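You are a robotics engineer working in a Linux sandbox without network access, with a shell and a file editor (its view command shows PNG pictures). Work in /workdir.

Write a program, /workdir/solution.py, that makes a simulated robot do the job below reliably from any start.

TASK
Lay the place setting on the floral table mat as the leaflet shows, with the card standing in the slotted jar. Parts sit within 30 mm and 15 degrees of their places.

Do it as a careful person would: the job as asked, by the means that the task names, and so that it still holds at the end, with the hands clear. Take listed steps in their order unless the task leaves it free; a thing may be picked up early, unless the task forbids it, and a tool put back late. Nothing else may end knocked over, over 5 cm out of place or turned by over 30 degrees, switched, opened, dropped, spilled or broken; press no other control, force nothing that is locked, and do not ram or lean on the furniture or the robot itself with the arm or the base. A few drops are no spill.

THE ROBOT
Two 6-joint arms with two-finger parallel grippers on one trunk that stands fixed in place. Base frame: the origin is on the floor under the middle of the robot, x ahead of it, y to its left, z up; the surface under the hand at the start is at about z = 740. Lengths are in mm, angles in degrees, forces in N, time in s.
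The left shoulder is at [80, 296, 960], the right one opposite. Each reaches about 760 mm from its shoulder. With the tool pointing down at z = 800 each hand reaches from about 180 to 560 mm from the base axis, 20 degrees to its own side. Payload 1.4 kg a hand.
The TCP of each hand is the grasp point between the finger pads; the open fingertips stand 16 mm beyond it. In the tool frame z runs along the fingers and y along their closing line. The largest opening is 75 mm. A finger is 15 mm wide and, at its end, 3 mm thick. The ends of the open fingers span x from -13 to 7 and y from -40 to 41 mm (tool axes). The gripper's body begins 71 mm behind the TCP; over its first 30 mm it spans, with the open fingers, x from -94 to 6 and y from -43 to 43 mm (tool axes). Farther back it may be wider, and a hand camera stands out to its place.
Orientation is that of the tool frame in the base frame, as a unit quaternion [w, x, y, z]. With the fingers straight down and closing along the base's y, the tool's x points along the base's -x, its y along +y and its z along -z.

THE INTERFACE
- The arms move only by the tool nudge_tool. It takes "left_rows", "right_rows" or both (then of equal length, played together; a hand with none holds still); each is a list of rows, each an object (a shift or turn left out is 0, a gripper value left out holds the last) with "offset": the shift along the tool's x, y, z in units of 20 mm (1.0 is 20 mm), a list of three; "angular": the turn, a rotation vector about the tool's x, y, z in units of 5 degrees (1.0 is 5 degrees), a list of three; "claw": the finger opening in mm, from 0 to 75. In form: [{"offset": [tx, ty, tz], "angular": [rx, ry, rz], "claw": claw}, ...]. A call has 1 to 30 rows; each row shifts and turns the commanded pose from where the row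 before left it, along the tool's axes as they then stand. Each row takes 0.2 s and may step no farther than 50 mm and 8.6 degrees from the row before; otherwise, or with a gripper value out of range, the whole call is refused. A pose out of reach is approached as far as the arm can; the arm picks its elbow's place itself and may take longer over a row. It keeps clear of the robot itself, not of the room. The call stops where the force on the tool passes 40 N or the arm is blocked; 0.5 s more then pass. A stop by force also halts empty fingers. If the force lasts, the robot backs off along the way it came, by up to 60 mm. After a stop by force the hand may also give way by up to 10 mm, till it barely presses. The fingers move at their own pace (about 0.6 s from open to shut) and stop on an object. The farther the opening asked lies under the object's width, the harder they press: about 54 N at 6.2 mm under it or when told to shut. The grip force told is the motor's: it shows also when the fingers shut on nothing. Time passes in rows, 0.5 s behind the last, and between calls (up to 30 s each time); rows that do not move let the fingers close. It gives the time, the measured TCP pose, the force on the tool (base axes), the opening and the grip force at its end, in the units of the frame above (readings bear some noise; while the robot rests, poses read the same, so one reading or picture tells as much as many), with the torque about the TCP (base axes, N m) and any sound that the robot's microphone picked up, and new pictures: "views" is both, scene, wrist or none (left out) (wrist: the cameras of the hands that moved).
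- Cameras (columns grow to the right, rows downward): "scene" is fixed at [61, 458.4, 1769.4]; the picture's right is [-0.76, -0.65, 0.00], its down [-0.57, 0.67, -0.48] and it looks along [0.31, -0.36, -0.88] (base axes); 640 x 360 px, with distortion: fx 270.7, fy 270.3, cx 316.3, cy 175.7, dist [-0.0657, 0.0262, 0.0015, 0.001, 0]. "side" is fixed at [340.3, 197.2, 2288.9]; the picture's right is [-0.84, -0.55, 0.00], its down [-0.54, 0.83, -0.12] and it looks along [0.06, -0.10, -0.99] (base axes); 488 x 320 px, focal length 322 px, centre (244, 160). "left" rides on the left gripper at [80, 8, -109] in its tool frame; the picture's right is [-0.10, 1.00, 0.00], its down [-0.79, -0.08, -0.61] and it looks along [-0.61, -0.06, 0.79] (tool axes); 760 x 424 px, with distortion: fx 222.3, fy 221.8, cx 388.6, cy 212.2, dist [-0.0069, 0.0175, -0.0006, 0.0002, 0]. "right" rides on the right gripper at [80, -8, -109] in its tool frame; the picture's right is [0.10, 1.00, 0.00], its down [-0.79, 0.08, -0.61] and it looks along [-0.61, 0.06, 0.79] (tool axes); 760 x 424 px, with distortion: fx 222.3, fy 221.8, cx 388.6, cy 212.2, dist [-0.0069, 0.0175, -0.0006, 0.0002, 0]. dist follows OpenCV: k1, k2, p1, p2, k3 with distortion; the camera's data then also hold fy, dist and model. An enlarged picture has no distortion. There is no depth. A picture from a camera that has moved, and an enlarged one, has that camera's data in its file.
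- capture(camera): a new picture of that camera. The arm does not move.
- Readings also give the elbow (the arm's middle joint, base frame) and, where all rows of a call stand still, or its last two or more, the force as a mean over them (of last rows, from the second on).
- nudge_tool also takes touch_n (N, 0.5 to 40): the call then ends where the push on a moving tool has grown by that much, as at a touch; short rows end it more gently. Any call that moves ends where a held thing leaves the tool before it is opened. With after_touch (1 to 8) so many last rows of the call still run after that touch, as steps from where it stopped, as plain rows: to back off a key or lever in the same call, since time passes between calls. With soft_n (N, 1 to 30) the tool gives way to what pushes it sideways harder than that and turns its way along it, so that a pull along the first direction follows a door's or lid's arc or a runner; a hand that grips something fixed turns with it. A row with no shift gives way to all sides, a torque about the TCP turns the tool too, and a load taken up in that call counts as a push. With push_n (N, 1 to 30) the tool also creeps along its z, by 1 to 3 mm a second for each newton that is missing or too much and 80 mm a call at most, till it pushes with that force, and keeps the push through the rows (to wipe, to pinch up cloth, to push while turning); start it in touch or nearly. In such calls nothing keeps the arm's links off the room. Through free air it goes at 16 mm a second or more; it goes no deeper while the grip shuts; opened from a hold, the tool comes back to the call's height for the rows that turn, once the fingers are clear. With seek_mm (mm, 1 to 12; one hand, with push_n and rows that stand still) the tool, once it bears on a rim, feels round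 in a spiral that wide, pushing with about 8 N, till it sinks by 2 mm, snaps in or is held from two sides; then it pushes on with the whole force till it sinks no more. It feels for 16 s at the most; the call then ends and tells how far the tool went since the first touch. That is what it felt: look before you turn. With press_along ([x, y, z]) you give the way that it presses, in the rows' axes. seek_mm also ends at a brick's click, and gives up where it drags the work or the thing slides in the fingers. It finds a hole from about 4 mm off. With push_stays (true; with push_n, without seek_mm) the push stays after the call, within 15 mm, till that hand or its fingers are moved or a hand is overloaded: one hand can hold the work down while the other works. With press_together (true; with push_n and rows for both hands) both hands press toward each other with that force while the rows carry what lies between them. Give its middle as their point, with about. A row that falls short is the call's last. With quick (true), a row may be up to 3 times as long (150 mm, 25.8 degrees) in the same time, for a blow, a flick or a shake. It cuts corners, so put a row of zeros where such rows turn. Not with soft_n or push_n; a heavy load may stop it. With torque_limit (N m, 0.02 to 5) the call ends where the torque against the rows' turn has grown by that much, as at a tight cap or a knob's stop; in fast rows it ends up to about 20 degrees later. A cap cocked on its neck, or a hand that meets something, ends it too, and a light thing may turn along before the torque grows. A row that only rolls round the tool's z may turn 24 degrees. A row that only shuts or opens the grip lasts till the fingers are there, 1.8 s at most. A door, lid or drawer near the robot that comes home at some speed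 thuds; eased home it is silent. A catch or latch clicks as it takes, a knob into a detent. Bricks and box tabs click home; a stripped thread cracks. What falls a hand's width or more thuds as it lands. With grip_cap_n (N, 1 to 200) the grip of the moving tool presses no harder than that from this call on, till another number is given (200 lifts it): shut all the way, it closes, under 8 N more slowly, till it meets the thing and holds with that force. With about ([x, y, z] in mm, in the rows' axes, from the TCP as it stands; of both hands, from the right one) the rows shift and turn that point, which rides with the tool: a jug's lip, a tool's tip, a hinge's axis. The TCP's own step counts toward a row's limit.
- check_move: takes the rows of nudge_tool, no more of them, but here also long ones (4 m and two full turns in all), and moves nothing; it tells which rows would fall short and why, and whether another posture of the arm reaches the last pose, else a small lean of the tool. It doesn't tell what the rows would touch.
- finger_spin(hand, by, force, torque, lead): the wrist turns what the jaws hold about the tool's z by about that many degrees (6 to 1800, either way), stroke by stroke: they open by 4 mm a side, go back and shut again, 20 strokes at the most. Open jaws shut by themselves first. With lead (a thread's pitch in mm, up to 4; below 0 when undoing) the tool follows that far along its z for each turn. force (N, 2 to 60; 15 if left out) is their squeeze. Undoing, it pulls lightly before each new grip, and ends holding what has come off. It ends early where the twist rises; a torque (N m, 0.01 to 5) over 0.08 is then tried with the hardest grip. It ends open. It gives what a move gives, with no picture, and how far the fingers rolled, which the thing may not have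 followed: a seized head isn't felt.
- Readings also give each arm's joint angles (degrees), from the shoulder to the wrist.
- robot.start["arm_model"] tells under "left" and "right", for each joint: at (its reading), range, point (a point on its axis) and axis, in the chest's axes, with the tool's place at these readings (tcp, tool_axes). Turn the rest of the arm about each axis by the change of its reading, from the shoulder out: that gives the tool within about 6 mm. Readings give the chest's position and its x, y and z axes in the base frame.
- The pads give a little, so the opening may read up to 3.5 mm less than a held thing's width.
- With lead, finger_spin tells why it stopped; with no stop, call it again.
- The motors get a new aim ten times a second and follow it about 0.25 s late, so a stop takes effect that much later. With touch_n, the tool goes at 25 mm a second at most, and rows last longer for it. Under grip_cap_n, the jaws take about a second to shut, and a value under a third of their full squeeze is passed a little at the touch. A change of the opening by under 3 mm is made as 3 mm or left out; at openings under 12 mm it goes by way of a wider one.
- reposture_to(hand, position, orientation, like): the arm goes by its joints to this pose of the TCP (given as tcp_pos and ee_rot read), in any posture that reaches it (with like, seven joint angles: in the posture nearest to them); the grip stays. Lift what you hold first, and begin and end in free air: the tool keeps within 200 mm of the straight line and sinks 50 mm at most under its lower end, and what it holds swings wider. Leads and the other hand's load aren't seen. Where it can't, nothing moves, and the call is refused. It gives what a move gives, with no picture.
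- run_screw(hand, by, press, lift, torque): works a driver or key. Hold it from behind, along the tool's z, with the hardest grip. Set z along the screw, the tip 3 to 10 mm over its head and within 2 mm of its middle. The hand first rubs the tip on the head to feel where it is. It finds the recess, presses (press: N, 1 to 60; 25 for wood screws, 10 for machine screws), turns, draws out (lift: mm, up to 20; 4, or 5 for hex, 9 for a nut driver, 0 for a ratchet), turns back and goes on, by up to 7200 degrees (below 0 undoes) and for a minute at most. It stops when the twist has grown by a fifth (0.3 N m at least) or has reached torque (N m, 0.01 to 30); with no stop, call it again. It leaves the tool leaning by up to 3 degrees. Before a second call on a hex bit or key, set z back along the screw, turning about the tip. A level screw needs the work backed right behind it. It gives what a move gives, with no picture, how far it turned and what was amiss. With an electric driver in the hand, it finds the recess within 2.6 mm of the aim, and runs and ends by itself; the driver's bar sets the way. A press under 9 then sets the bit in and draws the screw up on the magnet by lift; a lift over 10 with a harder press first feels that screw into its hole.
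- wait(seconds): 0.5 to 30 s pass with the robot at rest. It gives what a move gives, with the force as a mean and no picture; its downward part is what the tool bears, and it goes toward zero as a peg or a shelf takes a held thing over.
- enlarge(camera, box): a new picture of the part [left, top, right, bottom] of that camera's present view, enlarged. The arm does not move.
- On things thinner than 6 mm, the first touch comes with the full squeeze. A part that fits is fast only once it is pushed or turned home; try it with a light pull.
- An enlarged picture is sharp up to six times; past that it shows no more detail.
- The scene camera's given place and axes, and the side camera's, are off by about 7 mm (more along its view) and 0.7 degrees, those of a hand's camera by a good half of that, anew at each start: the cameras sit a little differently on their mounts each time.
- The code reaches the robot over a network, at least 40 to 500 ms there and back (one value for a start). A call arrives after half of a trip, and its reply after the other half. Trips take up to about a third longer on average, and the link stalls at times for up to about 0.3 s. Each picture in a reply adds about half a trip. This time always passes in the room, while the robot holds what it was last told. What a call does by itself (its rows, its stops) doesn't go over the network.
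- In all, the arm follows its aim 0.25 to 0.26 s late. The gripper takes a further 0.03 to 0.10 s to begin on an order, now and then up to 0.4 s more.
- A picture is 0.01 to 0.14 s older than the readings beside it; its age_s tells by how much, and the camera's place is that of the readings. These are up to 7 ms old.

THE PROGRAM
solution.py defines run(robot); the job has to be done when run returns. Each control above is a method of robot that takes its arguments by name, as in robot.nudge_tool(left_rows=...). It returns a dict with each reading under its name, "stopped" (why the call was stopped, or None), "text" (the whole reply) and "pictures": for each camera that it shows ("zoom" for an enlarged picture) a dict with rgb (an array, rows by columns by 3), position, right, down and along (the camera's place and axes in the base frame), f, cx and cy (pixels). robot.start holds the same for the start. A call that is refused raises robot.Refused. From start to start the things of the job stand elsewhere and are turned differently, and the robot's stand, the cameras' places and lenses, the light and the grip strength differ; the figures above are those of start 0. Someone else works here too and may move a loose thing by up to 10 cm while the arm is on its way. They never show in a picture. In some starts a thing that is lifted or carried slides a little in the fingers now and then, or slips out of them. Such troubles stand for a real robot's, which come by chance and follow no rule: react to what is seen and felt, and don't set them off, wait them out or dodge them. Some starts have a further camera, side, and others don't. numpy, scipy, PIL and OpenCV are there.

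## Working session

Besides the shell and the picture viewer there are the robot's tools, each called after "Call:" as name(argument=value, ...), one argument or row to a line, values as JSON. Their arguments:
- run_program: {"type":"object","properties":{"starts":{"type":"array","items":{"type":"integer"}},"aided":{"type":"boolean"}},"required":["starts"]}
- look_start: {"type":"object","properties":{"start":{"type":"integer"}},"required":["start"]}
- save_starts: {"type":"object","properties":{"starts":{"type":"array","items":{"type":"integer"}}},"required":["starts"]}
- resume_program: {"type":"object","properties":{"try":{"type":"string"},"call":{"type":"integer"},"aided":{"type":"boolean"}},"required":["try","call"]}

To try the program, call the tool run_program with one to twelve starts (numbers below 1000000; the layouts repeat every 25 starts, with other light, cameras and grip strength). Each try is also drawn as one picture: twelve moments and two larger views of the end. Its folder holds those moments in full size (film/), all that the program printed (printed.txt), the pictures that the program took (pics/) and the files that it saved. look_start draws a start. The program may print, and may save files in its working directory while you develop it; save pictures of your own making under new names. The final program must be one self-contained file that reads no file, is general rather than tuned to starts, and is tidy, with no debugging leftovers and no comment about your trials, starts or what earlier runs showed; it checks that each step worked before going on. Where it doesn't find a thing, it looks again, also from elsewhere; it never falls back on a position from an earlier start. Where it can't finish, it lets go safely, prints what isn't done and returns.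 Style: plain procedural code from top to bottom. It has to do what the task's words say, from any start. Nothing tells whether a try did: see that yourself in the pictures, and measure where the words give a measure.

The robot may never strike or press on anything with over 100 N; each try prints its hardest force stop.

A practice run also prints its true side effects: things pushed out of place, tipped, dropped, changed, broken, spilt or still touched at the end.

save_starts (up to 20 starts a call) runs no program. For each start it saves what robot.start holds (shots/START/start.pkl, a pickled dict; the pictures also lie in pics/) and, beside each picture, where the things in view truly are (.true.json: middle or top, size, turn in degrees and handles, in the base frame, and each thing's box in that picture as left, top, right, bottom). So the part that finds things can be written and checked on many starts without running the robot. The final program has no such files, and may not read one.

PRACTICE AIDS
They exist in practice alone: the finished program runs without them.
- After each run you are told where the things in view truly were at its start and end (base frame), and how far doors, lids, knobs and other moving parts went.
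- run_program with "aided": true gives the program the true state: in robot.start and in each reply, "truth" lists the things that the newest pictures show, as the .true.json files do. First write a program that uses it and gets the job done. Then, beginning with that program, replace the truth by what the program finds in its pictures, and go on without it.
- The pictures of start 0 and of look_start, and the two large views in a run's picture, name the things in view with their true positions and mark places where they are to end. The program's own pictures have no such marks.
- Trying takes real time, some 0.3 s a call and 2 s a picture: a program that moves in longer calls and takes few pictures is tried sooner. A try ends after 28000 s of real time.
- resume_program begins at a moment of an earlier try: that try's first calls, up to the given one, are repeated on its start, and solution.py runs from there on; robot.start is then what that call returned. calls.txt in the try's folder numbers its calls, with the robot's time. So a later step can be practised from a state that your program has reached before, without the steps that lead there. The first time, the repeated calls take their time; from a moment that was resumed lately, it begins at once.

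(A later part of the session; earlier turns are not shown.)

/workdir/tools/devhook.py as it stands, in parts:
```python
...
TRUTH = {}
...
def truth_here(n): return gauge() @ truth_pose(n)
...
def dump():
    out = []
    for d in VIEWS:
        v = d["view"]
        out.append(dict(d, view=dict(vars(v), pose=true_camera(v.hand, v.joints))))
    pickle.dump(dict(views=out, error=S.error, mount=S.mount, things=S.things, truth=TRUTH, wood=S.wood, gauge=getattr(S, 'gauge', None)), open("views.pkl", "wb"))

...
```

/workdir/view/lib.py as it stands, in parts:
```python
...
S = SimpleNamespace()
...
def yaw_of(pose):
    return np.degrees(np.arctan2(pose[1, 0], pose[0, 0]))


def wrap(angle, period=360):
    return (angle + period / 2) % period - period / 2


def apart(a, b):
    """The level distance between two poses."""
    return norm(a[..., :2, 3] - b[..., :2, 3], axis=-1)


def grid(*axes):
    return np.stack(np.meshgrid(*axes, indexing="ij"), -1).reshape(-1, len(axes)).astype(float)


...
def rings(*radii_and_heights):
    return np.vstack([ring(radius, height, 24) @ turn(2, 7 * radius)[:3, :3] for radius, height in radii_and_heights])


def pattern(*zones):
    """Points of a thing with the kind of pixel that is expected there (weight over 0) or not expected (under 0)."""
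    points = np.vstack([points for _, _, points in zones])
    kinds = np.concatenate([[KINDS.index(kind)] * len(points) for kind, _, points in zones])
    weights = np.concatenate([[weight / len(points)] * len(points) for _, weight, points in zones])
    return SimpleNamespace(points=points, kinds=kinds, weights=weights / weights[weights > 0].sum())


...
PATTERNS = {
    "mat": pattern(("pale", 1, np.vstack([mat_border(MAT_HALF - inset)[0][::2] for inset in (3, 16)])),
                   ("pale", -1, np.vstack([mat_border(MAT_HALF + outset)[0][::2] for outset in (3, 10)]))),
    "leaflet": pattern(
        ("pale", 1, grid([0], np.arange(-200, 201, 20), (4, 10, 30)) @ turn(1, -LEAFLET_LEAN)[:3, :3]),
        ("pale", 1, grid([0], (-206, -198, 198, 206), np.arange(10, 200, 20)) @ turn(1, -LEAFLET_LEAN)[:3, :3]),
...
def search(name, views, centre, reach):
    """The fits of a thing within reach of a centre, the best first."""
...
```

```bash
cd /workdir; cat > /tmp/j1.py <<'EOF'
exec(open('/workdir/tools/offline.py').read())
import copy
cases=[]
for d in sorted(glob.glob('runs/03[13]_*')):
    if 'start34' in d: continue
    D=pickle.load(open(d+'/views.pkl','rb'))
    if '118' in d:
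        D['views']=[e for e in D['views'] if e['call']<700]
    D['views']=[e for e in D['views'] if e['tag']=='jar']
    pickle.dump(D,open('/tmp/vtmp.pkl','wb'))
    files={}
    for f in sorted(glob.glob(d + '/pics/*.json')):
        if 'true' in f: continue
        j = json.load(open(f)); files.setdefault((tuple(np.round(j['position'], 1)), round(j['f'], 1), round(j['cx'], 1), round(j['cy'], 1)), f[:-5] + '.png')
    es=D['views']; i=0
    while i+1<len(es):
        a,b=es[i],es[i+1]
        if b['call']-a['call']<=3 and np.allclose(a['things']['jar'],b['things']['jar']):
            vs=[]
            for e in (a,b):
                v=dict(e['view']); l=v['lens']; k=(tuple(np.round(l['position'], 1)), round(l['f'], 1), round(l['cx'], 1), round(l['cy'], 1))
                if k in files: v['file']=files[k]; vs.append(v)
            if len(vs)==2: cases.append(dict(d=d,call=b['call'],views=vs,things=a['things'],truth=b['truth'],wood=D['wood'],gauge=D['gauge']))
            i+=2
        else: i+=1
pickle.dump(cases,open('/tmp/jarcases.pkl','wb')); print(len(cases))
EOF
python3 /tmp/j1.py; cat > /tmp/j2.py <<'EOF'
exec(open('/workdir/tools/offline.py').read())
cases=pickle.load(open('/tmp/jarcases.pkl','rb'))
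base=[("pale", 1, rings((8, 43), (14, 43), (19, 33))), ("pale", -0.6, rings((28, 28), (33, 28))),
      ("edge", 1, rings((15.3, 43), (18, 38), (21, 31))), ("edge", -0.7, rings((31, 28), (35, 28))),
      ("edge", -0.7, grid((-10, -8, -6, 6, 8, 10), (-6, -3, 0, 3, 6), [43])),
      ("dark", 1, grid((-0.6, 0, 0.6), np.arange(-14, 15, 2), [41]))]
beyond=grid((-1.5,0,1.5),np.outer((-1,1),np.arange(30,44,3)).ravel(),[41])
body=rings((19, 36),(21,31),(22.5,25))
variants={'base':base,'beyond':base+[("dark",-1,beyond)],'body':base+[("dark",-1,beyond),("dark",0.5,body)],
 'nopale':[base[0],*base[2:],("dark",-1,beyond),("dark",0.5,body)],
 'edge2':[("pale",0.5,base[0][2]),("edge",2,np.vstack([base[2][2],rings((22.5,25))])),("edge",-1.2,rings((31, 28), (35, 28))),("edge",-1,base[4][2]),base[5],("dark",-1,beyond)]}
res={k:([],[],[]) for k in variants}
S.load=None
for n,c in enumerate(cases):
    S.things=dict(c['things']); S.wood=c['wood']; S.gauge=c['gauge']; TRUTH.clear(); TRUTH.update(c['truth'])
    T=truth_here('jar'); bel=S.things['jar']
    if TRUTH['jar']['tilt']>20 and apart(T,bel)<70: continue
    true=apart(T,bel)<30
    if not true and n%2: continue
    vs=[]
    for v in c['views']:
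        v=SimpleNamespace(**v); v.lens=dict(v.lens); v.lens['rgb']=cv2.imread(v.file)[...,::-1]; v.rgb=v.lens['rgb'].astype(np.float32)
        v.free=np.unpackbits(v.free)[:v.shape[0]*v.shape[1]].reshape(v.shape); vs.append(v)
    for k,z in variants.items():
        PATTERNS['jar']=pattern(*z); f=search('jar',vs,bel[:2,3],50)
        s=f[0].score if f else 0
        if true: res[k][0].append(s if f and apart(f[0].pose,T)<8 else -s); res[k][2].append(abs(wrap(yaw_of(f[0].pose)-yaw_of(T),180)) if f else 99)
        else: res[k][1].append(s)
for k,(t,f,y) in res.items(): print(k,len(t),np.sort(t)[:6].round(2).tolist(),np.median(t).round(2),'false',len(f),np.sort(f)[-6:].round(2).tolist(),'yaw',np.sort(y)[-3:])
EOF
time python3 /tmp/j2.py
```

```text
89
Still running in the background as job /tmp/bash_jobs.1000/23a7718b0d9a (pid 11439).
```

```bash
cd /workdir; ls; wc -l src/*; cat /tmp/bash_jobs.1000/23a7718b0d9a/stdout; cat /tmp/bash_jobs.1000/23a7718b0d9a/rc; diff -r src src_good1
```

```text
build.sh
old_calib
pics
runs
shots
solution.py
src
src_bak1
src_good1
start0
tools
view
  221 src/10_base.py
  137 src/20_room.py
  202 src/30_motion.py
  216 src/40_camera.py
   69 src/45_look.py
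  255 src/50_see.py
  116 src/55_find.py
  332 src/60_plan.py
  175 src/70_handle.py
   87 src/80_clear.py
   23 src/85_start.py
   70 src/90_task.py
 1903 total
89
diff -r src/60_plan.py src_good1/60_plan.py
29c29
<         rows = grid(around, zero, zero, [68 if name == "glass" else 23], zero, np.arange(-70, 71, 10), zero, zero, zero)
---
>         rows = grid(around, zero, zero, [68] if name == "glass" else (25, 32), zero, np.arange(-70, 71, 10), zero, zero, zero)
44a45,46
>     elif name == "jar":
>         cost += z - 25
diff -r src/70_handle.py src_good1/70_handle.py
57c57
<     reached = glide(hand, move.take, 4, trim=S.trim[hand]) and (name not in ("jar", "card") or settle(hand, 3, 2))
---
>     reached = glide(hand, move.take, 4, trim=S.trim[hand]) and (name != "card" or settle(hand, 3, 2))
diff -r src/90_task.py src_good1/90_task.py
20a21,23
>         for beneath in STANDS.get(name, ()):
>             if beneath in PLACES and not is_laid(beneath):
>                 raise Unfinished(f"the {name} has to wait for the {beneath}")
58,59c61,62
<             try:
<                 for name in missing:
---
>             for name in missing:
>                 try:
61,62c64,65
<             except Unfinished as reason:
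<                 print(reason)
---
>                 except Unfinished as reason:
>                     print(reason)
66c69
<     except (Unfinished, robot.Refused) as reason:
---
>     except Unfinished as reason:cat: /tmp/bash_jobs.1000/23a7718b0d9a/rc: No such file or directory
```

```bash
cd /workdir; cat src/10_base.py src/20_room.py src/30_motion.py
```

```text
"""Lay the place setting on the floral mat in the order and at the places that the leaflet shows.

Lengths are in mm and angles in degrees. Poses are 4 x 4 matrices in the base frame, alone or stacked.
A thing's frame has its origin at the middle of its underside, with z up and x along its heading.
"""
from types import SimpleNamespace

import cv2
import numpy as np
from numpy.linalg import inv, norm
from scipy.ndimage import map_coordinates
from scipy.optimize import least_squares, minimize
from scipy.spatial.transform import Rotation

HANDS = ("left", "right")
TABLE = 740.0
MAT_TOP = TABLE + 5
MAT_HALF = np.array([175.0, 230.0])
MAT_LINE = np.array([166.6, 221.0])

# The leaflet's steps: place of each part on the mat (away from the diner, to the left, up).
PLACES = {
    "big plate": (-20, 0, 0),
    "small plate": (-20, 0, 4),
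    "bowl": (-20, 0, 8),
    "spoon": (-50, -180, 0),
    "fork": (-48, 180, 0),
    "glass": (120, -170, 0),
    "jar": (120, 170, 0),
    "card": (120, 170, 30),
}
PLATES = ("big plate", "small plate")
CUTLERY = ("spoon", "fork")
MASS = {"big plate": 0.62, "small plate": 0.35, "bowl": 0.25, "fork": 0.03, "spoon": 0.03, "glass": 0.2, "jar": 0.08,
        "card": 0.0}

S = SimpleNamespace()


class Unfinished(Exception):
    """A step could not be done."""


# ---------------------------------------------------------------- poses

def turn(axis, degrees):
    angle = np.radians(np.asarray(degrees, float))
    pose = np.zeros(angle.shape + (4, 4))
    i, j = (axis + 1) % 3, (axis + 2) % 3
    pose[..., axis, axis] = pose[..., 3, 3] = 1
    pose[..., i, i] = pose[..., j, j] = np.cos(angle)
    pose[..., j, i], pose[..., i, j] = np.sin(angle), -np.sin(angle)
    return pose


def shift(x, y, z):
    offset = np.stack(np.broadcast_arrays(x, y, z), -1)
    pose = np.tile(np.eye(4), offset.shape[:-1] + (1, 1))
    pose[..., :3, 3] = offset
    return pose


def standing(x, y, z, yaw=0.0):
    return shift(x, y, z) @ turn(2, yaw)


def from_vector(vector):
    """The pose of a shift followed by a rotation vector."""
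    pose = shift(*vector[:3])
    pose[:3, :3] = Rotation.from_rotvec(vector[3:6], degrees=True).as_matrix()
    return pose


def to_vector(pose):
    return np.r_[pose[:3, 3], Rotation.from_matrix(pose[:3, :3]).as_rotvec(degrees=True)]


def apply(pose, points):
    return np.asarray(points, float) @ np.swapaxes(pose[..., :3, :3], -1, -2) + pose[..., None, :3, 3]


def yaw_of(pose):
    return np.degrees(np.arctan2(pose[1, 0], pose[0, 0]))


def wrap(angle, period=360):
    return (angle + period / 2) % period - period / 2


def apart(a, b):
    """The level distance between two poses."""
    return norm(a[..., :2, 3] - b[..., :2, 3], axis=-1)


def grid(*axes):
    return np.stack(np.meshgrid(*axes, indexing="ij"), -1).reshape(-1, len(axes)).astype(float)


def ring(radius, z=0.0, count=36):
    angle = np.linspace(0, 2 * np.pi, count, endpoint=False)
    return np.c_[radius * np.cos(angle), radius * np.sin(angle), np.full(count, z)]


def between(a, b, step):
    """Poses on the straight way from a to b, at most step mm and step / 5 degrees apart."""
    rotation = to_vector(inv(a) @ b)[3:]
    count = int(np.ceil(max(norm(b[:3, 3] - a[:3, 3]) / step, 5 * norm(rotation) / step, 1)))
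    return np.array([shift(*(t * (b - a)[:3, 3])) @ a @ from_vector(np.r_[0, 0, 0, t * rotation])
                     for t in np.linspace(0, 1, count + 1)[1:]])


# ---------------------------------------------------------------- arm model

SIDE = {"left": 1, "right": -1}
LINKS = ((2, (20, 0, 0)), (1, (0, 0, 264)), (1, (-60, 0, 245)), (1, (0, 0, 74)), (0, (0, 0, 0)), (2, (44, 0, 166.3)))
JOINT_LOW = np.array([-125, -45, 27, -85, -85, -115])
JOINT_HIGH = np.array([125, 112, 152, 85, 85, 115])
ARM_WEIGHTS = ((1, 1.2, (0, 0, -132)), (2, 1.0, (30, 0, -122)), (3, 0.8, (0, 0, -18)), (5, 0.8, (-35, 0, -100)))
SERVO_GIVE = np.degrees(1 / np.array([80, 80, 80, 10, 10, 10]))
SERVO_FRICTION = np.array([0.12, 0.38, 0.15, 0.25, 0.2, 0.18])

# What the motors do not tell: joint offsets, pose of the arm's foot, pose of the camera on the hand, sag.
ERROR_MEAN = np.r_[np.zeros(10), -1.1, np.zeros(7), 0.04, 0.04, 0.2, 0.6]
ERROR_SPREAD = np.r_[0.6, 0.6, 0.6, 3, 2.5, 3, 3, 4, 3, 0.3, 0.4, 0.2, 3, 3, 4, 0.3, 0.3, 0.1, 0.02, 0.04, 0.2, 0.4]
BACKLASH = np.array([0, 0.01, 0.01, 0.15, 0.08, 0.08])
# The other joints make up for an offset of the wrist's pitch, as if the foot stood so far forward per degree.
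FOOT_PER_PITCH = 4.15


def foot(hand, error=None):
    pose = shift(60, 300 * SIDE[hand], 960)
    return pose if error is None else pose @ shift(FOOT_PER_PITCH * error[3], 0, 0) @ from_vector(error[6:12])


def chain(joints):
    """The frame at the end of each link, from the arm's foot."""
    frames = [np.eye(4)]
    for index, (axis, length) in enumerate(LINKS):
        frames.append(frames[-1] @ turn(axis, joints[..., index]) @ shift(*length))
    return frames[1:]


def solve_joints(tool):
    """Joint angles for a tool pose given from the arm's foot. Out of reach the elbow comes out straight."""
    wrist = tool[..., :3, 3] - 44 * tool[..., :3, 0] - 166.3 * tool[..., :3, 2]
    swing = np.degrees(np.arctan2(wrist[..., 1], wrist[..., 0]))
    local = turn(2, -swing) @ tool
    pitch = np.arctan2(local[..., 0, 2], local[..., 2, 2]) % (2 * np.pi)
    out = np.hypot(wrist[..., 0], wrist[..., 1]) - 20 - 74 * np.sin(pitch)
    up = wrist[..., 2] - 74 * np.cos(pitch)
    upper, fore = 264, np.hypot(60, 245)
    bend = np.arccos(np.clip((out ** 2 + up ** 2 - upper ** 2 - fore ** 2) / (2 * upper * fore), -1, 1))
    shoulder = np.arctan2(out, up) - np.arctan2(fore * np.sin(bend), upper + fore * np.cos(bend))
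    elbow = bend + np.arctan2(60, 245)
    lean = -np.arcsin(np.clip(local[..., 1, 2], -1, 1))
    roll = np.arctan2(local[..., 1, 0], local[..., 1, 1])
    return np.degrees(np.stack([np.radians(swing), shoulder, elbow, pitch - shoulder - elbow, lean, roll], -1))


def weight_torque(frames, weights):
    """The torque on each joint from weights, each given as the link that bears it, its mass and its centre."""
    torque = np.zeros(frames[-1].shape[:-2] + (6,))
    for link, mass, centre in weights:
        for index in range(1, link + 1):
            lever = (frames[link] @ np.r_[centre, 1])[..., :3] - frames[index - 1][..., :3, 3]
            axis = frames[index][..., :3, LINKS[index][0]]
            torque[..., index] += 9.81e-3 * mass * (axis[..., 1] * lever[..., 0] - axis[..., 0] * lever[..., 1])
    return torque


def load_weights(hand):
    if S.load is None or S.load.hand != hand:
        return ()
    return ((5, MASS[S.load.name], S.load.pose[:3, 3]),)


def joint_error(hand, joints, error):
    """True minus read joint angles: offset, sag under the weight of arm and load, and play."""
    torque = weight_torque(chain(joints), ARM_WEIGHTS + load_weights(hand))
    return error[:6] + np.r_[0, error[18:22], 0.2] * torque + BACKLASH * np.tanh(torque / 0.05)


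def shortfall(joints, error):
    """A nearly straight arm reaches less far than the shift of its foot would give: this as a change of the joints."""
    swing, shoulder, elbow = np.moveaxis(np.radians(joints[..., :3]), -1, 0)
    half = np.maximum(elbow - np.arctan2(60, 245), 0.1) / 2
    along = FOOT_PER_PITCH * error[3] * np.cos(swing) * np.sin(shoulder + half) / 516
    reach = np.cos(half - along * np.sin(half) / (np.sin(half) ** 2 + 0.005)) - along
    return np.degrees(np.arccos(np.minimum(reach, 1)) - half)[..., None] * (0, -1, 2, -1, 0, 0)


def true_frames(hand, joints, error):
    return [foot(hand, error) @ frame for frame in chain(joints + joint_error(hand, joints, error) + shortfall(joints, error))]


def true_tool(hand, joints, error=None):
    """Where the tool really is at these read joint angles."""
    error = S.error[hand] if error is None else error
    return true_frames(hand, joints, error)[-1]


def true_camera(hand, joints, error=None):
    error = S.error[hand] if error is None else error
    return true_tool(hand, joints, error) @ from_vector(error[12:18]) @ S.mount[hand]


def joints_for(hand, tool):
    """The read joint angles at which the tool really has this pose."""
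    error = S.error[hand]
    true = solve_joints(inv(foot(hand, error)) @ tool)
    joints = nominal = true - joint_error(hand, true, error)
    for _ in range(8):
        joints = nominal - shortfall(joints, error)
    return joints


def joint_margin(hand, joints):
    low = JOINT_LOW + (0, 0, 1.4 * abs(S.error[hand][3]), 0, 0, 0)
    return np.minimum(joints - low, JOINT_HIGH - joints).min(-1)


# ---------------------------------------------------------------- shapes and clearance

PLATFORM_FRONT = 165.0
# Round things: a profile of (radius, height) and its half thickness.
PROFILES = {
    "big plate": (((0, 2), (88, 2), (133, 18)), 2),
    "small plate": (((0, 2), (68, 2), (103, 18)), 2),
    "big riser": (((0, 15), (52, 15)), 15),
    "small riser": (((0, 15), (42, 15)), 15),
    "bowl": (((0, 3), (26, 3), (47, 24), (58, 46), (64, 65)), 2.5),
    "glass": (((0, 2), (29, 2), (29, 50), (29, 98)), 2),
    "jar": (((0, 20), (0, 22)), 23),
}
# Other things: boxes from their low to their high corner.
BOXES = {
    "fork": (((-97, -6.5, 0), (30, 6.5, 13)), ((30, -13, 0), (98, 13, 10))),
    "spoon": (((-96, -6.5, 0), (32, 6.5, 13)), ((32, -20, 0), (97, 20, 12))),
    "card": (((-1, -40, 0), (1, 40, 55)),),
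    "block": (((-20, -50, 0), (20, 50, 20)),),
    "rest": (((-50, -85, 0), (50, 85, 8)), ((-50, -85, 0), (50, -60, 18)), ((-50, 60, 0), (50, 85, 18))),
    "mat": (((-175, -230, -5), (175, 230, 0)),),
    "table": (((-220, -625, -40), (480, 625, 0)),),
    "trunk": (((-110, -436, 798), (PLATFORM_FRONT, 436, 862)), ((-110, -100, 0), (110, 100, 800))),
    "walls": (((-900, 640, -900), (900, 999, 900)), ((495, -999, -900), (999, 999, 900))),
    "unseen": (((-400, -700, 0), (500, 700, 110)), ((205, -320, 0), (500, 320, 280))),
    "leaflet": (((0, -210, 0), (300, 210, 265)),),
}
SUPPORTS = ("table", "mat")
# What a part may stand on or in, and how far above that thing's underside.
STANDS = {"big plate": {"big riser": 30}, "small plate": {"small riser": 30, "big plate": 4}, "bowl": {"small plate": 4},
          "card": {"block": 7, "jar": 30}}
STACKS = ((*PLATES, "bowl", "big riser", "small riser"), ("jar", "card", "block"))
LEAFLET_LEAN = 27.0
FAR = 40.0


def bounds(name):
    """The low and the high corner of a thing, in its own frame."""
    if name in PROFILES:
        (radius, height), thickness = PROFILES[name][0][-1], PROFILES[name][1]
        return np.array([-radius - thickness, -radius - thickness, 0]), np.array([radius, radius, height]) + thickness
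    return np.min(BOXES[name], axis=(0, 1)), np.max(BOXES[name], axis=(0, 1))


def distance_to(name, local):
    """Distance to a thing from points in its own frame; negative inside it and under a rim."""
    if name in PROFILES:
        profile, thickness = PROFILES[name]
        radius, height = np.hypot(local[..., 0], local[..., 1]), local[..., 2]
        nearest = np.inf
        for (r0, z0), (r1, z1) in zip(profile, profile[1:] + ((profile[-1][0], thickness - 0.1),)):
            t = np.clip(((radius - r0) * (r1 - r0) + (height - z0) * (z1 - z0)) / ((r1 - r0) ** 2 + (z1 - z0) ** 2), 0, 1)
            nearest = np.minimum(nearest, np.hypot(radius - r0 - t * (r1 - r0), height - z0 - t * (z1 - z0)))
        under = (radius < profile[-1][0]) & (height > 0) & (height < np.interp(radius, *zip(*profile)))
        return np.where(under, -nearest, nearest) - thickness
    beyond = [np.maximum(np.array(low) - local, local - np.array(high)) for low, high in BOXES[name]]
    if name == "leaflet":
        beyond[0][..., 0] = -local @ turn(1, LEAFLET_LEAN)[:3, 0]
    return np.min([norm(np.maximum(b, 0), axis=-1) + np.minimum(b.max(-1), 0) for b in beyond], axis=0)


def surface_points(name):
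    """Points that outline a thing, in its own frame."""
    if name == "jar":
        return np.vstack([ring(15, 0, 8), ring(23, 21, 12), ring(15, 43, 8)])
    if name in PROFILES:
        profile, thickness = PROFILES[name]
        return np.vstack([ring(r + thickness, max(z - thickness, 0), 8 + int(r / 4)) for r, z in profile[1:]])
    return np.vstack([grid(*[np.linspace(a, b, 2 + int((b - a) / 25)) for a, b in zip(low, high)])
                      for low, high in BOXES[name]])


def finger_points(opening, side):
    outline = np.array([(7, 16), (-4, 16), (7, 6), (-12, 6), (7, -5), (-21, -5), (7, -17), (-29, -17), (7, -30),
                        (-40, -30), (7, -43), (-25, -43), (-58, -43), (7, -57), (-25, -57), (-60, -57), (-94, -52)])
    inner = np.full(len(outline), opening / 2)
    return np.vstack([np.c_[outline[:, 0], side * y, outline[:, 1]] for y in (inner, inner + 3 + 0.3 * (16 - outline[:, 1]))])


def fingertips(opening):
    points = np.vstack([finger_points(opening, side) for side in (-1, 1)])
    return points[points[:, 2] == points[:, 2].max()]


def hand_balls(opening):
    """The hand as balls (x, y, z, radius) in the tool frame; away from the fingertips they include a margin."""
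    fingers = np.vstack([finger_points(opening, side) for side in (-1, 1)])
    rail = grid((-91, -60, -28, 3), (-42, -14, 14, 42), (-68, -84))
    rest = [(-44, 0, -110, 34), (-44, 0, -140, 34), (-44, 0, -170, 36), (-82, 0, -98, 16),
            (10, 0, -124, 14), (35, 0, -124, 14), (60, 0, -124, 14), (86, 0, -116, 18)]
    return np.vstack([np.c_[fingers, np.clip(-fingers[:, 2] / 30, 0, 2)], np.c_[rail, np.full(len(rail), 5)], rest])


def arm_balls(hand, joints, opening):
    """Centres and radii of balls round the hand, what it holds, the wrist and the forearm."""
    frames = true_frames(hand, joints, S.error[hand])
    balls = hand_balls(opening)
    if S.load and S.load.hand == hand:
        points = apply(S.load.pose, surface_points(S.load.name))
        balls = np.vstack([balls, np.c_[points, np.zeros(len(points))]])
    elbow, wrist = frames[1][..., None, :3, 3], frames[2][..., None, :3, 3]
    forearm = elbow + np.array([0, 0.3, 0.55, 0.8, 1])[:, None] * (wrist - elbow)
    centres = [apply(frames[5], balls[:, :3]), apply(frames[3], [(-58, 0, 0), (35, 0, -35)]), forearm]
    return np.concatenate(centres, -2), np.r_[balls[:, 3], 50, 34, 55, 50, 45, 45, 48]


def room_distance(points, names, radii=0.0):
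    """Distance from balls to the named things, up to FAR."""
    radii = np.broadcast_to(radii, points.shape[:-1])
    nearest = np.full(points.shape[:-1], FAR)
    for name in names:
        low, high = bounds(name)
        local = (points - S.things[name][:3, 3]) @ S.things[name][:3, :3]
        near = (np.abs(local - (low + high) / 2) - (high - low) / 2).max(-1) < FAR + radii
        nearest[near] = np.minimum(nearest[near], distance_to(name, local[near]) - radii[near])
    return nearest


def all_but(*names):
    return [name for name in S.things if name not in names]


def ground(point):
    """The height of the mat or the table under a point."""
    return MAT_TOP if (np.abs(apply(inv(S.things["mat"]), [point])[0, :2]) < MAT_HALF).all() else TABLE


def clearance(hand, joints, opening, names):
    """How far the arm stays from the named things and from the other arm."""
    centres, radii = arm_balls(hand, joints, opening)
    other = HANDS[hand == "left"]
    others, sizes = arm_balls(other, parked(other), 0)
    big, large = radii > 20, sizes > 20
    gaps = norm(centres[..., big, None, :] - others[large], axis=-1) - radii[big, None] - sizes[large]
    return np.minimum(room_distance(centres, names, radii).min(-1), gaps.min((-1, -2), initial=np.inf) - 40)


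# ---------------------------------------------------------------- moving

def parked(hand):
    return np.array([25.0 * SIDE[hand], -12, 108, 72, 0, 0])


def read_joints(hand):
    """The joint angles that belong to the last read tool pose."""
    w, x, y, z = S.reading[hand + "_ee_rot"]
    tool = shift(*S.reading[hand + "_tcp_pos"])
    tool[:3, :3] = Rotation.from_quat([x, y, z, w]).as_matrix()
    return solve_joints(inv(foot(hand)) @ tool)


def tool_now(hand):
    return true_tool(hand, read_joints(hand))


def opening_now(hand):
    return max(S.reading[hand + "_opening"], 0.0)


def sag(hand, joints):
    """By how much the load pulls the joints from their command."""
    return SERVO_GIVE * weight_torque(chain(joints), load_weights(hand))


def regain(hand):
    """After a stop, make the command known again by ordering the pose that holds the hand where it is."""
    for each in HANDS:
        S.aim[each] = S.command[each] = read_joints(each)
    command = S.aim[hand] - sag(hand, S.aim[hand])
    pose = foot(hand) @ chain(command)[-1]
    try:
        S.reading = S.robot.reposture_to(hand=hand, position=pose[:3, 3].tolist(), like=list(S.reading[hand + "_joint angles"]),
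                                         orientation=np.roll(Rotation.from_matrix(pose[:3, :3]).as_quat(), 1).tolist())
        S.command[hand] = command
    except S.robot.Refused:
        pass


def send(hand, rows, **options):
    """Play rows on one hand. False if the arm was stopped."""
    for first in range(0, len(rows), 30):
        S.reading = S.robot.nudge_tool(**{hand + "_rows": rows[first:first + 30]}, **options)
        if S.reading["stopped"]:
            regain(hand)
            return False
    return True


def follow(hand, joints, opening=None, trim=0.0, **options):
    """Go through these joint angles. The command makes up for the load and for friction, and ends with the trim."""
    joints = np.vstack([S.aim[hand], joints])
    slack = [S.slack[hand]]
    for step in np.diff(joints, axis=0):
        slack.append(np.clip(slack[-1] + 2 * step, -SERVO_FRICTION, SERVO_FRICTION))
    commands = joints - sag(hand, joints) + slack
    blend = np.minimum(np.arange(len(joints)) / min(len(joints) - 1, 3), 1)[:, None]
    commands += (1 - blend) * (S.command[hand] - commands[0]) + blend * trim
    corners = chain(commands)[-1]
    poses = np.concatenate([corners[:1]] + [between(a, b, 42) for a, b in zip(corners, corners[1:])])
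    steps = [to_vector(step) for step in inv(poses[:-1]) @ poses[1:]]
    rows = [{"offset": (step[:3] / 20).tolist(), "angular": (step[3:] / 5).tolist()} for step in steps]
    if opening is not None:
        rows[0]["claw"] = float(opening)
    S.aim[hand], S.command[hand], S.slack[hand], S.trim[hand] = joints[-1], commands[-1], slack[-1], trim
    return send(hand, rows, **options)


def stay(hand, rows, trim=0.0):
    return follow(hand, np.tile(S.aim[hand], (rows, 1)), trim=trim)


def aim_miss(hand):
    """Where the aim lies from the tool: shift and turn in the tool's axes."""
    return to_vector(inv(tool_now(hand)) @ true_tool(hand, S.aim[hand]))


def settle(hand, tolerance=1.5, tries=4):
    """Take up what the soft joints leave between the aim and the tool."""
    for _ in range(tries):
        miss = aim_miss(hand)
        if norm(miss[:3]) < tolerance and norm(miss[3:]) < 0.8:
            break
        behind = S.aim[hand] - read_joints(hand)
        S.slack[hand] = np.clip(S.slack[hand] + behind, -SERVO_FRICTION, SERVO_FRICTION)
        if not stay(hand, 2, np.clip(S.trim[hand] + 0.7 * behind, -4, 4)):
            return False
    return True


def glide(hand, tool, step=10, **options):
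    """Move the tool straight to a true pose."""
    return follow(hand, joints_for(hand, between(true_tool(hand, S.aim[hand]), tool, step)), **options)


def set_fingers(hand, opening, **options):
    send(hand, [{"claw": float(opening)}], **options)
    return opening_now(hand)


def joint_line(a, b):
    return np.linspace(a, b, 2 + int(np.abs(b - a).max() / 1.5))


def paced(path):
    """Joint angles along a path in steps that fit one row; slower, and gentle at the ends, with a load."""
    poses = chain(path)[-1]
    steps = np.array([to_vector(step) for step in inv(poses[:-1]) @ poses[1:]])
    rows = np.r_[0, np.cumsum(np.maximum(norm(steps[:, :3], axis=1) / 38, norm(steps[:, 3:], axis=1) / 7.6))]
    share = np.linspace(0, 1, int(rows[-1] * (2.2 if S.load else 1)) + 2)[1:]
    share = (1 - np.cos(np.pi * share)) / 2 if S.load else share
    return np.stack([np.interp(share * rows[-1], rows, joint) for joint in path.T], -1)


def raised(hand, joints, height):
    """Joint angles with the tool higher up and, where that is out of reach, nearer."""
    tool = true_tool(hand, joints)
    inward = foot(hand)[:2, 3] - tool[:2, 3]
    for back in (0, 30, 70):
        higher = joints_for(hand, shift(*(back * inward / norm(inward)), height) @ tool)
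        if joint_margin(hand, higher) > 0:
            return higher
    return np.clip(higher, JOINT_LOW, JOINT_HIGH)


def detours(hand, start, goal):
    """Postures to pass: the tool drawn back from each end to where it has the most room, and a high one between."""
    ends = []
    for joints in (start, goal):
        tool = true_tool(hand, joints)
        moves = grid((-60, -30, 0), (-40, 0, 40), (0, 30, 60))
        drawn = joints_for(hand, shift(*moves.T) @ tool @ shift(0, 0, np.array([[0], [-50]]))).reshape(-1, 6)
        drawn = np.vstack([joints, drawn[joint_margin(hand, drawn) > 0]])
        room = clearance(hand, np.linspace(joints, drawn, 5)[1:], 40, S.things)
        ends.append(drawn[np.argmax(room.sum(0) - norm(drawn - joints, axis=1) / 10)])
    vias = np.vstack([np.mean(ends, axis=0), parked(hand), S.library[hand][::40]])
    vias = vias[clearance(hand, vias, 40, S.things) > 30]
    return [(*ends, via) for via in sorted(vias, key=lambda via: norm(ends - via, axis=1).sum())[:40]]


def routes(hand, start, goal):
    """Ways between two postures, each as a list of paths: first those that keep a load level, lower before higher."""
    if S.load:
        first, last = true_tool(hand, np.array([start, goal])) @ S.load.pose
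        for up, down, out in ((0, 0, 0), (25, 25, 0), (0, 0, 50), (25, 25, 50), (60, 0, 0), (0, 60, 0), (60, 60, 0),
                              (60, 60, 50), (110, 110, 0)):
            a, b = shift(0, 0, up) @ first, shift(0, 0, down) @ last
            across = np.concatenate([a[None], between(a, b, 12)])
            across[:, 0, 3] += out * np.sin(np.linspace(0, np.pi, len(across)))
            pieces = [np.concatenate([first[None], between(first, a, 12)]), across, np.concatenate([b[None], between(b, last, 12)])]
            paths = [joints_for(hand, piece @ inv(S.load.pose)) for piece in pieces if norm(piece[0] - piece[-1]) > 0]
            if paths and joint_margin(hand, np.vstack(paths)).min() > -1:
                yield paths
    yield [joint_line(start, goal)]
    middle = np.array([(start[0] + goal[0]) / 2, 5, 90, 65, 0, 0])
    heights = ((0, 25), (25, 0), (25, 25), (0, 60), (60, 0), (60, 60), (0, 120), (120, 0), (120, 120))
    for up, down, via in [(*pair, []) for pair in heights] + [(height, height, [middle]) for height in (0, 50, 120) if not S.load]:
        corners = [start, raised(hand, start, up), *via, raised(hand, goal, down), goal]
        yield [joint_line(a, b) for a, b in zip(corners, corners[1:])]
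    for first, last, via in detours(hand, start, goal) if not S.load else ():
        corners = [start, first, via, last, goal]
        yield [joint_line(a, b) for a, b in zip(corners, corners[1:])]


def find_way(hand, start, goal, opening):
    """The first clear way between two postures, in steps of one row, or None."""
    ends = clearance(hand, np.array([start, goal]), opening, S.things)
    for paths in routes(hand, start, goal):
        checked = np.vstack(paths)
        places = chain(checked)[-1][:, :3, 3]
        needed = np.min([end - 1 + 0.15 * norm(places - places[index], axis=1) for end, index in zip(ends, (0, -1))], axis=0)
        if (clearance(hand, checked, opening, S.things) >= np.minimum(needed, 14 if S.load else 18)).all():
            return np.vstack([paced(path) for path in paths])
    return None


def travel(hand, goal, opening=None):
    """Take the hand to these joint angles and let it come to rest, with the other hand out of the way."""
    other = HANDS[hand == "left"]
    if S.working == other:
        park(other)
    S.working = hand
    way = find_way(hand, S.aim[hand], goal, max(opening_now(hand), opening or 0))
    if way is None or not follow(hand, np.vstack([way, [goal] * 4]), opening):
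        return False
    if norm(aim_miss(hand)[:3]) > 15:
        regain(hand)
        return follow(hand, paced(joint_line(S.aim[hand], goal))) and norm(aim_miss(hand)[:3]) < 15
    return True


def park(hand):
    S.working = None
    for _ in range(3):
        if np.abs(S.aim[hand] - parked(hand)).max() < 1 or travel(hand, parked(hand)):
            break
        follow(hand, paced(joint_line(S.aim[hand], raised(hand, S.aim[hand], 40))))
    S.working = None
```

```bash
cd /workdir; cat src/40_camera.py src/45_look.py
```

```text
# ---------------------------------------------------------------- cameras

def given_pose(picture):
    pose = shift(*picture["position"])
    pose[:3, :3] = Rotation.from_matrix(np.c_[picture["right"], picture["down"], picture["along"]]).as_matrix()
    return pose


def to_pixels(lens, local):
    """Pixel coordinates of points given in the camera's frame."""
    depth = np.maximum(local[..., 2], 1.0)
    x, y = np.clip(local[..., 0] / depth, -3, 3), np.clip(local[..., 1] / depth, -3, 3)
    k1, k2, p1, p2, k3 = lens.get("dist", np.zeros(5))
    r2 = x * x + y * y
    gain = 1 + r2 * (k1 + r2 * (k2 + r2 * k3))
    u = x * gain + 2 * p1 * x * y + p2 * (r2 + 2 * x * x)
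    v = y * gain + 2 * p2 * x * y + p1 * (r2 + 2 * y * y)
    return np.stack([lens["cx"] + lens["f"] * u, lens["cy"] + lens.get("fy", lens["f"]) * v], -1)


def project(view, points):
    return to_pixels(view.lens, (points - view.pose[:3, 3]) @ view.pose[:3, :3])


def free_mask(hand, lens, opening):
    """Which pixels the hand's own fingers and body leave free."""
    mask = np.ones(lens["rgb"].shape[:2], np.uint8)
    mount = inv(from_vector(S.error[hand][12:18]) @ S.mount[hand])
    fingers = [finger_points(opening, side) for side in (-1, 1)]
    parts = [finger[finger[:, 0] > -45] for finger in fingers] + [finger[finger[:, 2] < -35] for finger in fingers]
    for part in parts + [grid((-94, 8), (-46, 46), (-62, -87)), grid((-73, -15), (-29, 29), (-87, -125))]:
        padded = (part[:, None] + grid(*[(-1.5, 1.5)] * 3)).reshape(-1, 3)
        cv2.fillConvexPoly(mask, cv2.convexHull(to_pixels(lens, apply(mount, padded)).astype(np.int32)), 0)
    return mask


def in_mask(mask, pixels):
    u, v = np.rint(pixels[..., 0]).astype(int), np.rint(pixels[..., 1]).astype(int)
    inside = (u > 1) & (v > 1) & (u < mask.shape[1] - 2) & (v < mask.shape[0] - 2)
    return inside & (mask[np.where(inside, v, 0), np.where(inside, u, 0)] > 0)


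def take_view(hand, points=None):
    """A picture from the hand's camera, enlarged round the points if there are any."""
    if points is None:
        lens = S.robot.capture(camera=hand)["pictures"][hand]
    else:
        size = np.array(S.lens[hand]["rgb"].shape[1::-1])
        pixels = np.clip(to_pixels(S.lens[hand], apply(inv(true_camera(hand, read_joints(hand))), points)), 0, size)
        half = size * np.clip((np.ptp(pixels, axis=0) / size).max(), 1 / 6, 1) / 2
        centre = np.clip((pixels.min(0) + pixels.max(0)) / 2, half, size - half)
        box = np.r_[centre - half, centre + half].round().astype(int).tolist()
        lens = S.robot.enlarge(camera=hand, box=box)["pictures"]["zoom"]
    joints = solve_joints(inv(foot(hand)) @ given_pose(lens) @ inv(S.mount[hand]))
    return SimpleNamespace(hand=hand, lens=lens, rgb=lens["rgb"].astype(np.float32), joints=joints,
                           pose=true_camera(hand, joints), free=free_mask(hand, lens, opening_now(hand)))


def sample(image, pixels):
    """Values of an image at pixel coordinates of shape (rows, columns, 2)."""
    return cv2.remap(image, pixels.astype(np.float32), None, cv2.INTER_LINEAR, borderMode=cv2.BORDER_REPLICATE)


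def posture_library(hand):
    """A spread of postures from which to pick the ones to look from."""
    random = np.random.default_rng(0)
    joints = random.uniform([-85, -25, 44, 0, -60, -112], [85, 75, 135, 0, 60, 112], (60000, 6))
    joints[:, 3] = random.uniform(105, 195, len(joints)) - joints[:, 1] - joints[:, 2]
    joints = joints[joint_margin(hand, joints) > 0]
    tool = (foot(hand) @ chain(joints)[-1])[:, :3, 3]
    return joints[(tool[:, 2] > TABLE + 70) & (tool[:, 0] > 170) & (tool[:, 1] * SIDE[hand] > -200)]


def in_sight(hand, cameras, points):
    """For each camera pose, which of the points are in its picture and not behind the hand."""
    pixels = to_pixels(S.lens[hand], apply(inv(cameras), points))
    mask = cv2.erode(free_mask(hand, S.lens[hand], opening_now(hand)), np.ones((15, 15)), borderValue=0)
    mask[:, :70] = mask[:, -70:] = 0
    return in_mask(mask, pixels)


def go_to_cheapest(hand, cost):
    """Travel to the cheapest posture of the library that is clear and can be reached."""
    for batch in np.split(np.argsort(cost)[:1500], 5):
        postures = S.library[hand][batch[np.isfinite(cost[batch])]]
        for joints in postures[clearance(hand, postures, opening_now(hand), S.things) > 20][:3]:
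            if travel(hand, joints):
                return True
    return False


# ---------------------------------------------------------------- calibration on the mat

def mat_border(half):
    """Points along a rectangle in the mat's frame, and their outward normals."""
    points, normals = [], []
    for axis in (0, 1):
        for sign in (-1, 1):
            for t in np.linspace(-0.94, 0.94, 24):
                points.append(np.r_[np.roll([sign, t], axis) * half, 0])
                normals.append(np.r_[np.roll([sign, 0], axis), 0])
    return np.array(points), np.array(normals, float)


def paleness(view):
    """High on white and blue, low on wood and on dark things."""
    return np.log(view.rgb[..., 2] + 30)


def locate_mat(view):
    """Coarse search for the mat together with the wrist's offsets, by the mat's pale edge."""
    step = 5.0
    xs, ys = np.arange(60, 760, step), np.arange(-520, 520, step)
    floor = grid(xs, ys, [MAT_TOP]).reshape(len(xs), len(ys), 3)
    kernel = np.zeros(2 * (MAT_HALF / step).astype(int) + 9, np.float32)
    kernel[:], kernel[4:-4, 4:-4], kernel[8:-8, 8:-8] = -1, 1, 0
    pale = cv2.GaussianBlur(paleness(view), (0, 0), 1.5)
    level = np.percentile(pale[view.free > 0], 90) - 0.35
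    best = -np.inf
    for offsets in grid(*[(-6, -3, 0, 3, 6)] * 3):
        error = S.error[view.hand] + np.r_[0, 0, 0, offsets, np.zeros(16)]
        view.pose = true_camera(view.hand, view.joints, error)
        pixels = project(view, floor)
        top = np.clip(sample(pale, pixels) - level, -0.15, 0.15) * in_mask(view.free, pixels)
        score = cv2.filter2D(top.astype(np.float32), -1, kernel, borderType=cv2.BORDER_CONSTANT)
        if score.max() > best:
            best, found = score.max(), (error, floor.reshape(-1, 3)[score.argmax()])
    return found


def find_mat_line(view, mat, window):
    """Rays through the mat's blue border line, and the border points and normals that they belong to."""
    points, normals = mat_border(MAT_LINE)
    steps = np.arange(-window - 15, window + 15.1, 0.25)
    pixels = project(view, apply(mat, points[:, None] + normals[:, None] * steps[:, None]))
    red, pale = sample(np.log(view.rgb[..., 0] + 30), pixels), sample(paleness(view), pixels)
    line = np.minimum(red[:, 40:-80], red[:, 80:-40]) - red[:, 60:-60]
    line = np.minimum(line, 0.5) * (pale[:, 36:-84] - pale[:, 120:] > 0.15) * in_mask(view.free, pixels[:, 120:])
    line *= in_mask(view.free, pixels[:, 36:-84])
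    near = np.abs(np.arange(line.shape[1]) - line.argmax(1)[:, None]) <= 14
    weight = np.clip(line - line.max(1, keepdims=True) / 2, 0, None) * near
    found = np.flatnonzero(line.max(1) > 0.06)
    offsets = (weight[found] @ steps[60:-60]) / weight[found].sum(1)
    rays = apply(inv(view.pose) @ mat, points[found] + normals[found] * offsets[:, None])
    return rays / norm(rays, axis=1, keepdims=True), points[found], normals[found]


def line_misses(camera, mat, rays, points, normals):
    """By how much each ray passes the border line, in mm at a standard range."""
    local = inv(mat) @ camera
    planes = np.cross(points - local[:3, 3], normals[:, [1, 0, 2]] * (1, -1, 0))
    return 300 * ((rays @ local[:3, :3].T) * planes).sum(1) / norm(planes, axis=1)


def fit_arms(views, softness):
    """Fit the errors of the arms that took the views, and the mat's pose, to the border line."""
    hands = sorted({view.hand for view in views})

    def residuals(x):
        mat = standing(x[0], x[1], MAT_TOP, x[2])
        parts = [x[2:3] / 3]
        for hand, error in zip(hands, np.split(x[3:], len(hands))):
            own = [view for view in views if view.hand == hand]
            cameras = true_camera(hand, np.array([view.joints for view in own]), error)
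            miss = np.concatenate([line_misses(camera, mat, *view.line) for view, camera in zip(own, cameras)])
            parts += [(error - ERROR_MEAN) / ERROR_SPREAD, 0.4 * miss / (1 + (miss / softness) ** 2) ** 0.35]
        return np.concatenate(parts)

    mat = S.things["mat"]
    start = np.concatenate([mat[:2, 3], [yaw_of(mat)]] + [S.error[hand] for hand in hands])
    x = least_squares(residuals, start, x_scale=np.r_[10, 10, 1, np.tile(ERROR_SPREAD, len(hands))], max_nfev=6).x
    S.error.update(zip(hands, np.split(x[3:], len(hands))))
    S.things["mat"] = standing(x[0], x[1], MAT_TOP, x[2])
    for view in views:
        view.pose = true_camera(view.hand, view.joints)


def add_calibration_view(view, views):
    """Refit with one more view. False, with nothing changed, if the border line was not found in it."""
    before = dict(S.error), S.things["mat"]
    if not views:
        S.error[view.hand], centre = locate_mat(view)
        S.things["mat"] = shift(*centre)
    view.pose = true_camera(view.hand, view.joints)
    for window, softness in ((22, 6), (6, 2)):
        view.line = find_mat_line(view, S.things["mat"], window)
        fit_arms(views + [view], softness)
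    if (np.abs(line_misses(view.pose, S.things["mat"], *view.line)) < 2.5).sum() < 35:
        S.error, S.things["mat"] = before
        return False
    views.append(view)
    return True


def calibrate(hand):
    """Look at the mat from postures that differ as much as they can, and fit the arm's errors. Returns the views."""
    used, views = [], []
    postures = S.library[hand]
    while len(views) < 8:
        if len(used) >= 14:
            raise Unfinished(f"the {hand} camera does not find the mat")
        if len(views) < 3:
            cameras = true_camera(hand, postures)
            border = apply(S.things["mat"], mat_border(MAT_HALF * (1.05 if views else 1.25))[0][::4])
            share = in_sight(hand, cameras, border).mean(-1)
            steepness = (cameras[:, 2, 3] - MAT_TOP) / norm(cameras[:, :3, 3] - S.things["mat"][:3, 3], axis=1)
        novelty = np.min([norm((postures - old) * [1.5, 1, 1, 1.2, 1.2, 0.6], axis=1) for old in used] or [0], axis=0)
        cost = -250 * np.minimum(share, 0.8 if views else 1) - 100 * np.minimum(steepness, 0.85 if views else 1)
        cost -= np.minimum(novelty, 30 + 25 * len(views))
        if not go_to_cheapest(hand, cost):
            raise Unfinished(f"the {hand} arm cannot get a view of the mat")
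        used.append(S.aim[hand])
        add_calibration_view(take_view(hand), views)
    return views


# ---------------------------------------------------------------- looking

def sight(hand, cameras, points):
    """How well each camera pose shows each point: from 0 where it does not to 1 from steep above and close by."""
    rays = cameras[:, None, :3, 3] - points
    distance = norm(rays, axis=-1)
    steepness = np.clip(rays[..., 2] / distance / 0.85, 0, 1)
    return in_sight(hand, cameras, points) * steepness ** 2 * np.minimum(300 / distance, 1) * np.minimum(distance / 190, 1)


def hidden(eyes, points, names):
    """Which points the named things hide from each eye."""
    rays = eyes[..., None, :] - points
    rays /= norm(rays, axis=-1, keepdims=True)
    steps = np.r_[6:70:7, 70:330:20]
    return room_distance(points[:, None] + rays[..., None, :] * steps[:, None], names).min(-1) < 2


def sweep(hand, points, count):
    """Wide views from high up that between them show the points well."""
    cameras = true_camera(hand, S.library[hand])
    lowest = np.minimum(cameras[:, 2, 3] - 30, true_tool(hand, S.library[hand])[:, 2, 3])
    high = np.flatnonzero(lowest > TABLE + 135)
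    chosen = S.random.choice(high, len(high) // 3, replace=False)
    quality = sight(hand, cameras[chosen], points) ** 2
    need, views = np.ones(len(points)), []
    for _ in range(count):
        cost = np.full(len(cameras), np.inf)
        cost[chosen] = -quality @ need
        for view in views:
            cost[chosen] *= np.minimum(norm(cameras[chosen, :3, 3] - view.pose[:3, 3], axis=1) / 120, 1)
        if go_to_cheapest(hand, cost):
            views.append(take_view(hand))
            need *= 1 - 0.8 * sight(hand, views[-1].pose[None], points)[0] ** 2
    return views


def outline(name, pose, margin):
    """The corners of the box round a thing, widened by the margin."""
    low, high = bounds(name)
    return apply(pose, grid(*zip(low - (margin, margin, 0), high + (margin, margin, 0))))


def look_at(hand, name, earlier):
    """An enlarged view of a thing, from another side than the earlier views; None if the arm finds no place for it."""
    postures = S.library[hand]
    cameras = true_camera(hand, postures)
    points = apply(S.things[name], surface_points(name))
    points = points[::1 + len(points) // 16]
    centre = points.mean(0)
    cost = 150 * (1 - sight(hand, cameras, points).mean(-1)) + norm(postures - S.aim[hand], axis=1) / 15
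    cost += S.random.uniform(0, 6, len(cost))
    rays = cameras[:, :3, 3] - centre
    if name == "card":
        cost += 200 * np.maximum(0.6 - np.abs(rays @ S.things[name][:3, 0]) / norm(rays, axis=1), 0)
    for view in earlier:
        old = view.pose[:3, 3] - centre
        cost += 2 * np.maximum(32 - np.degrees(np.arccos(np.clip(rays @ old / norm(rays, axis=1) / norm(old), -1, 1))), 0)
    best = np.argsort(cost)[:300]
    blocked = hidden(cameras[best, :3, 3], points, screens(name)).mean(-1)
    cost[best] += 100 * blocked - 100
    return take_view(hand, outline(name, S.things[name], 25)) if go_to_cheapest(hand, cost) else None


def table_points(hand):
    """Points over the half of the table that is on this hand's side."""
    return apply(S.things["table"], grid(np.arange(-170, 451, 77), SIDE[hand] * np.arange(100, 601, 83), [20]))
```

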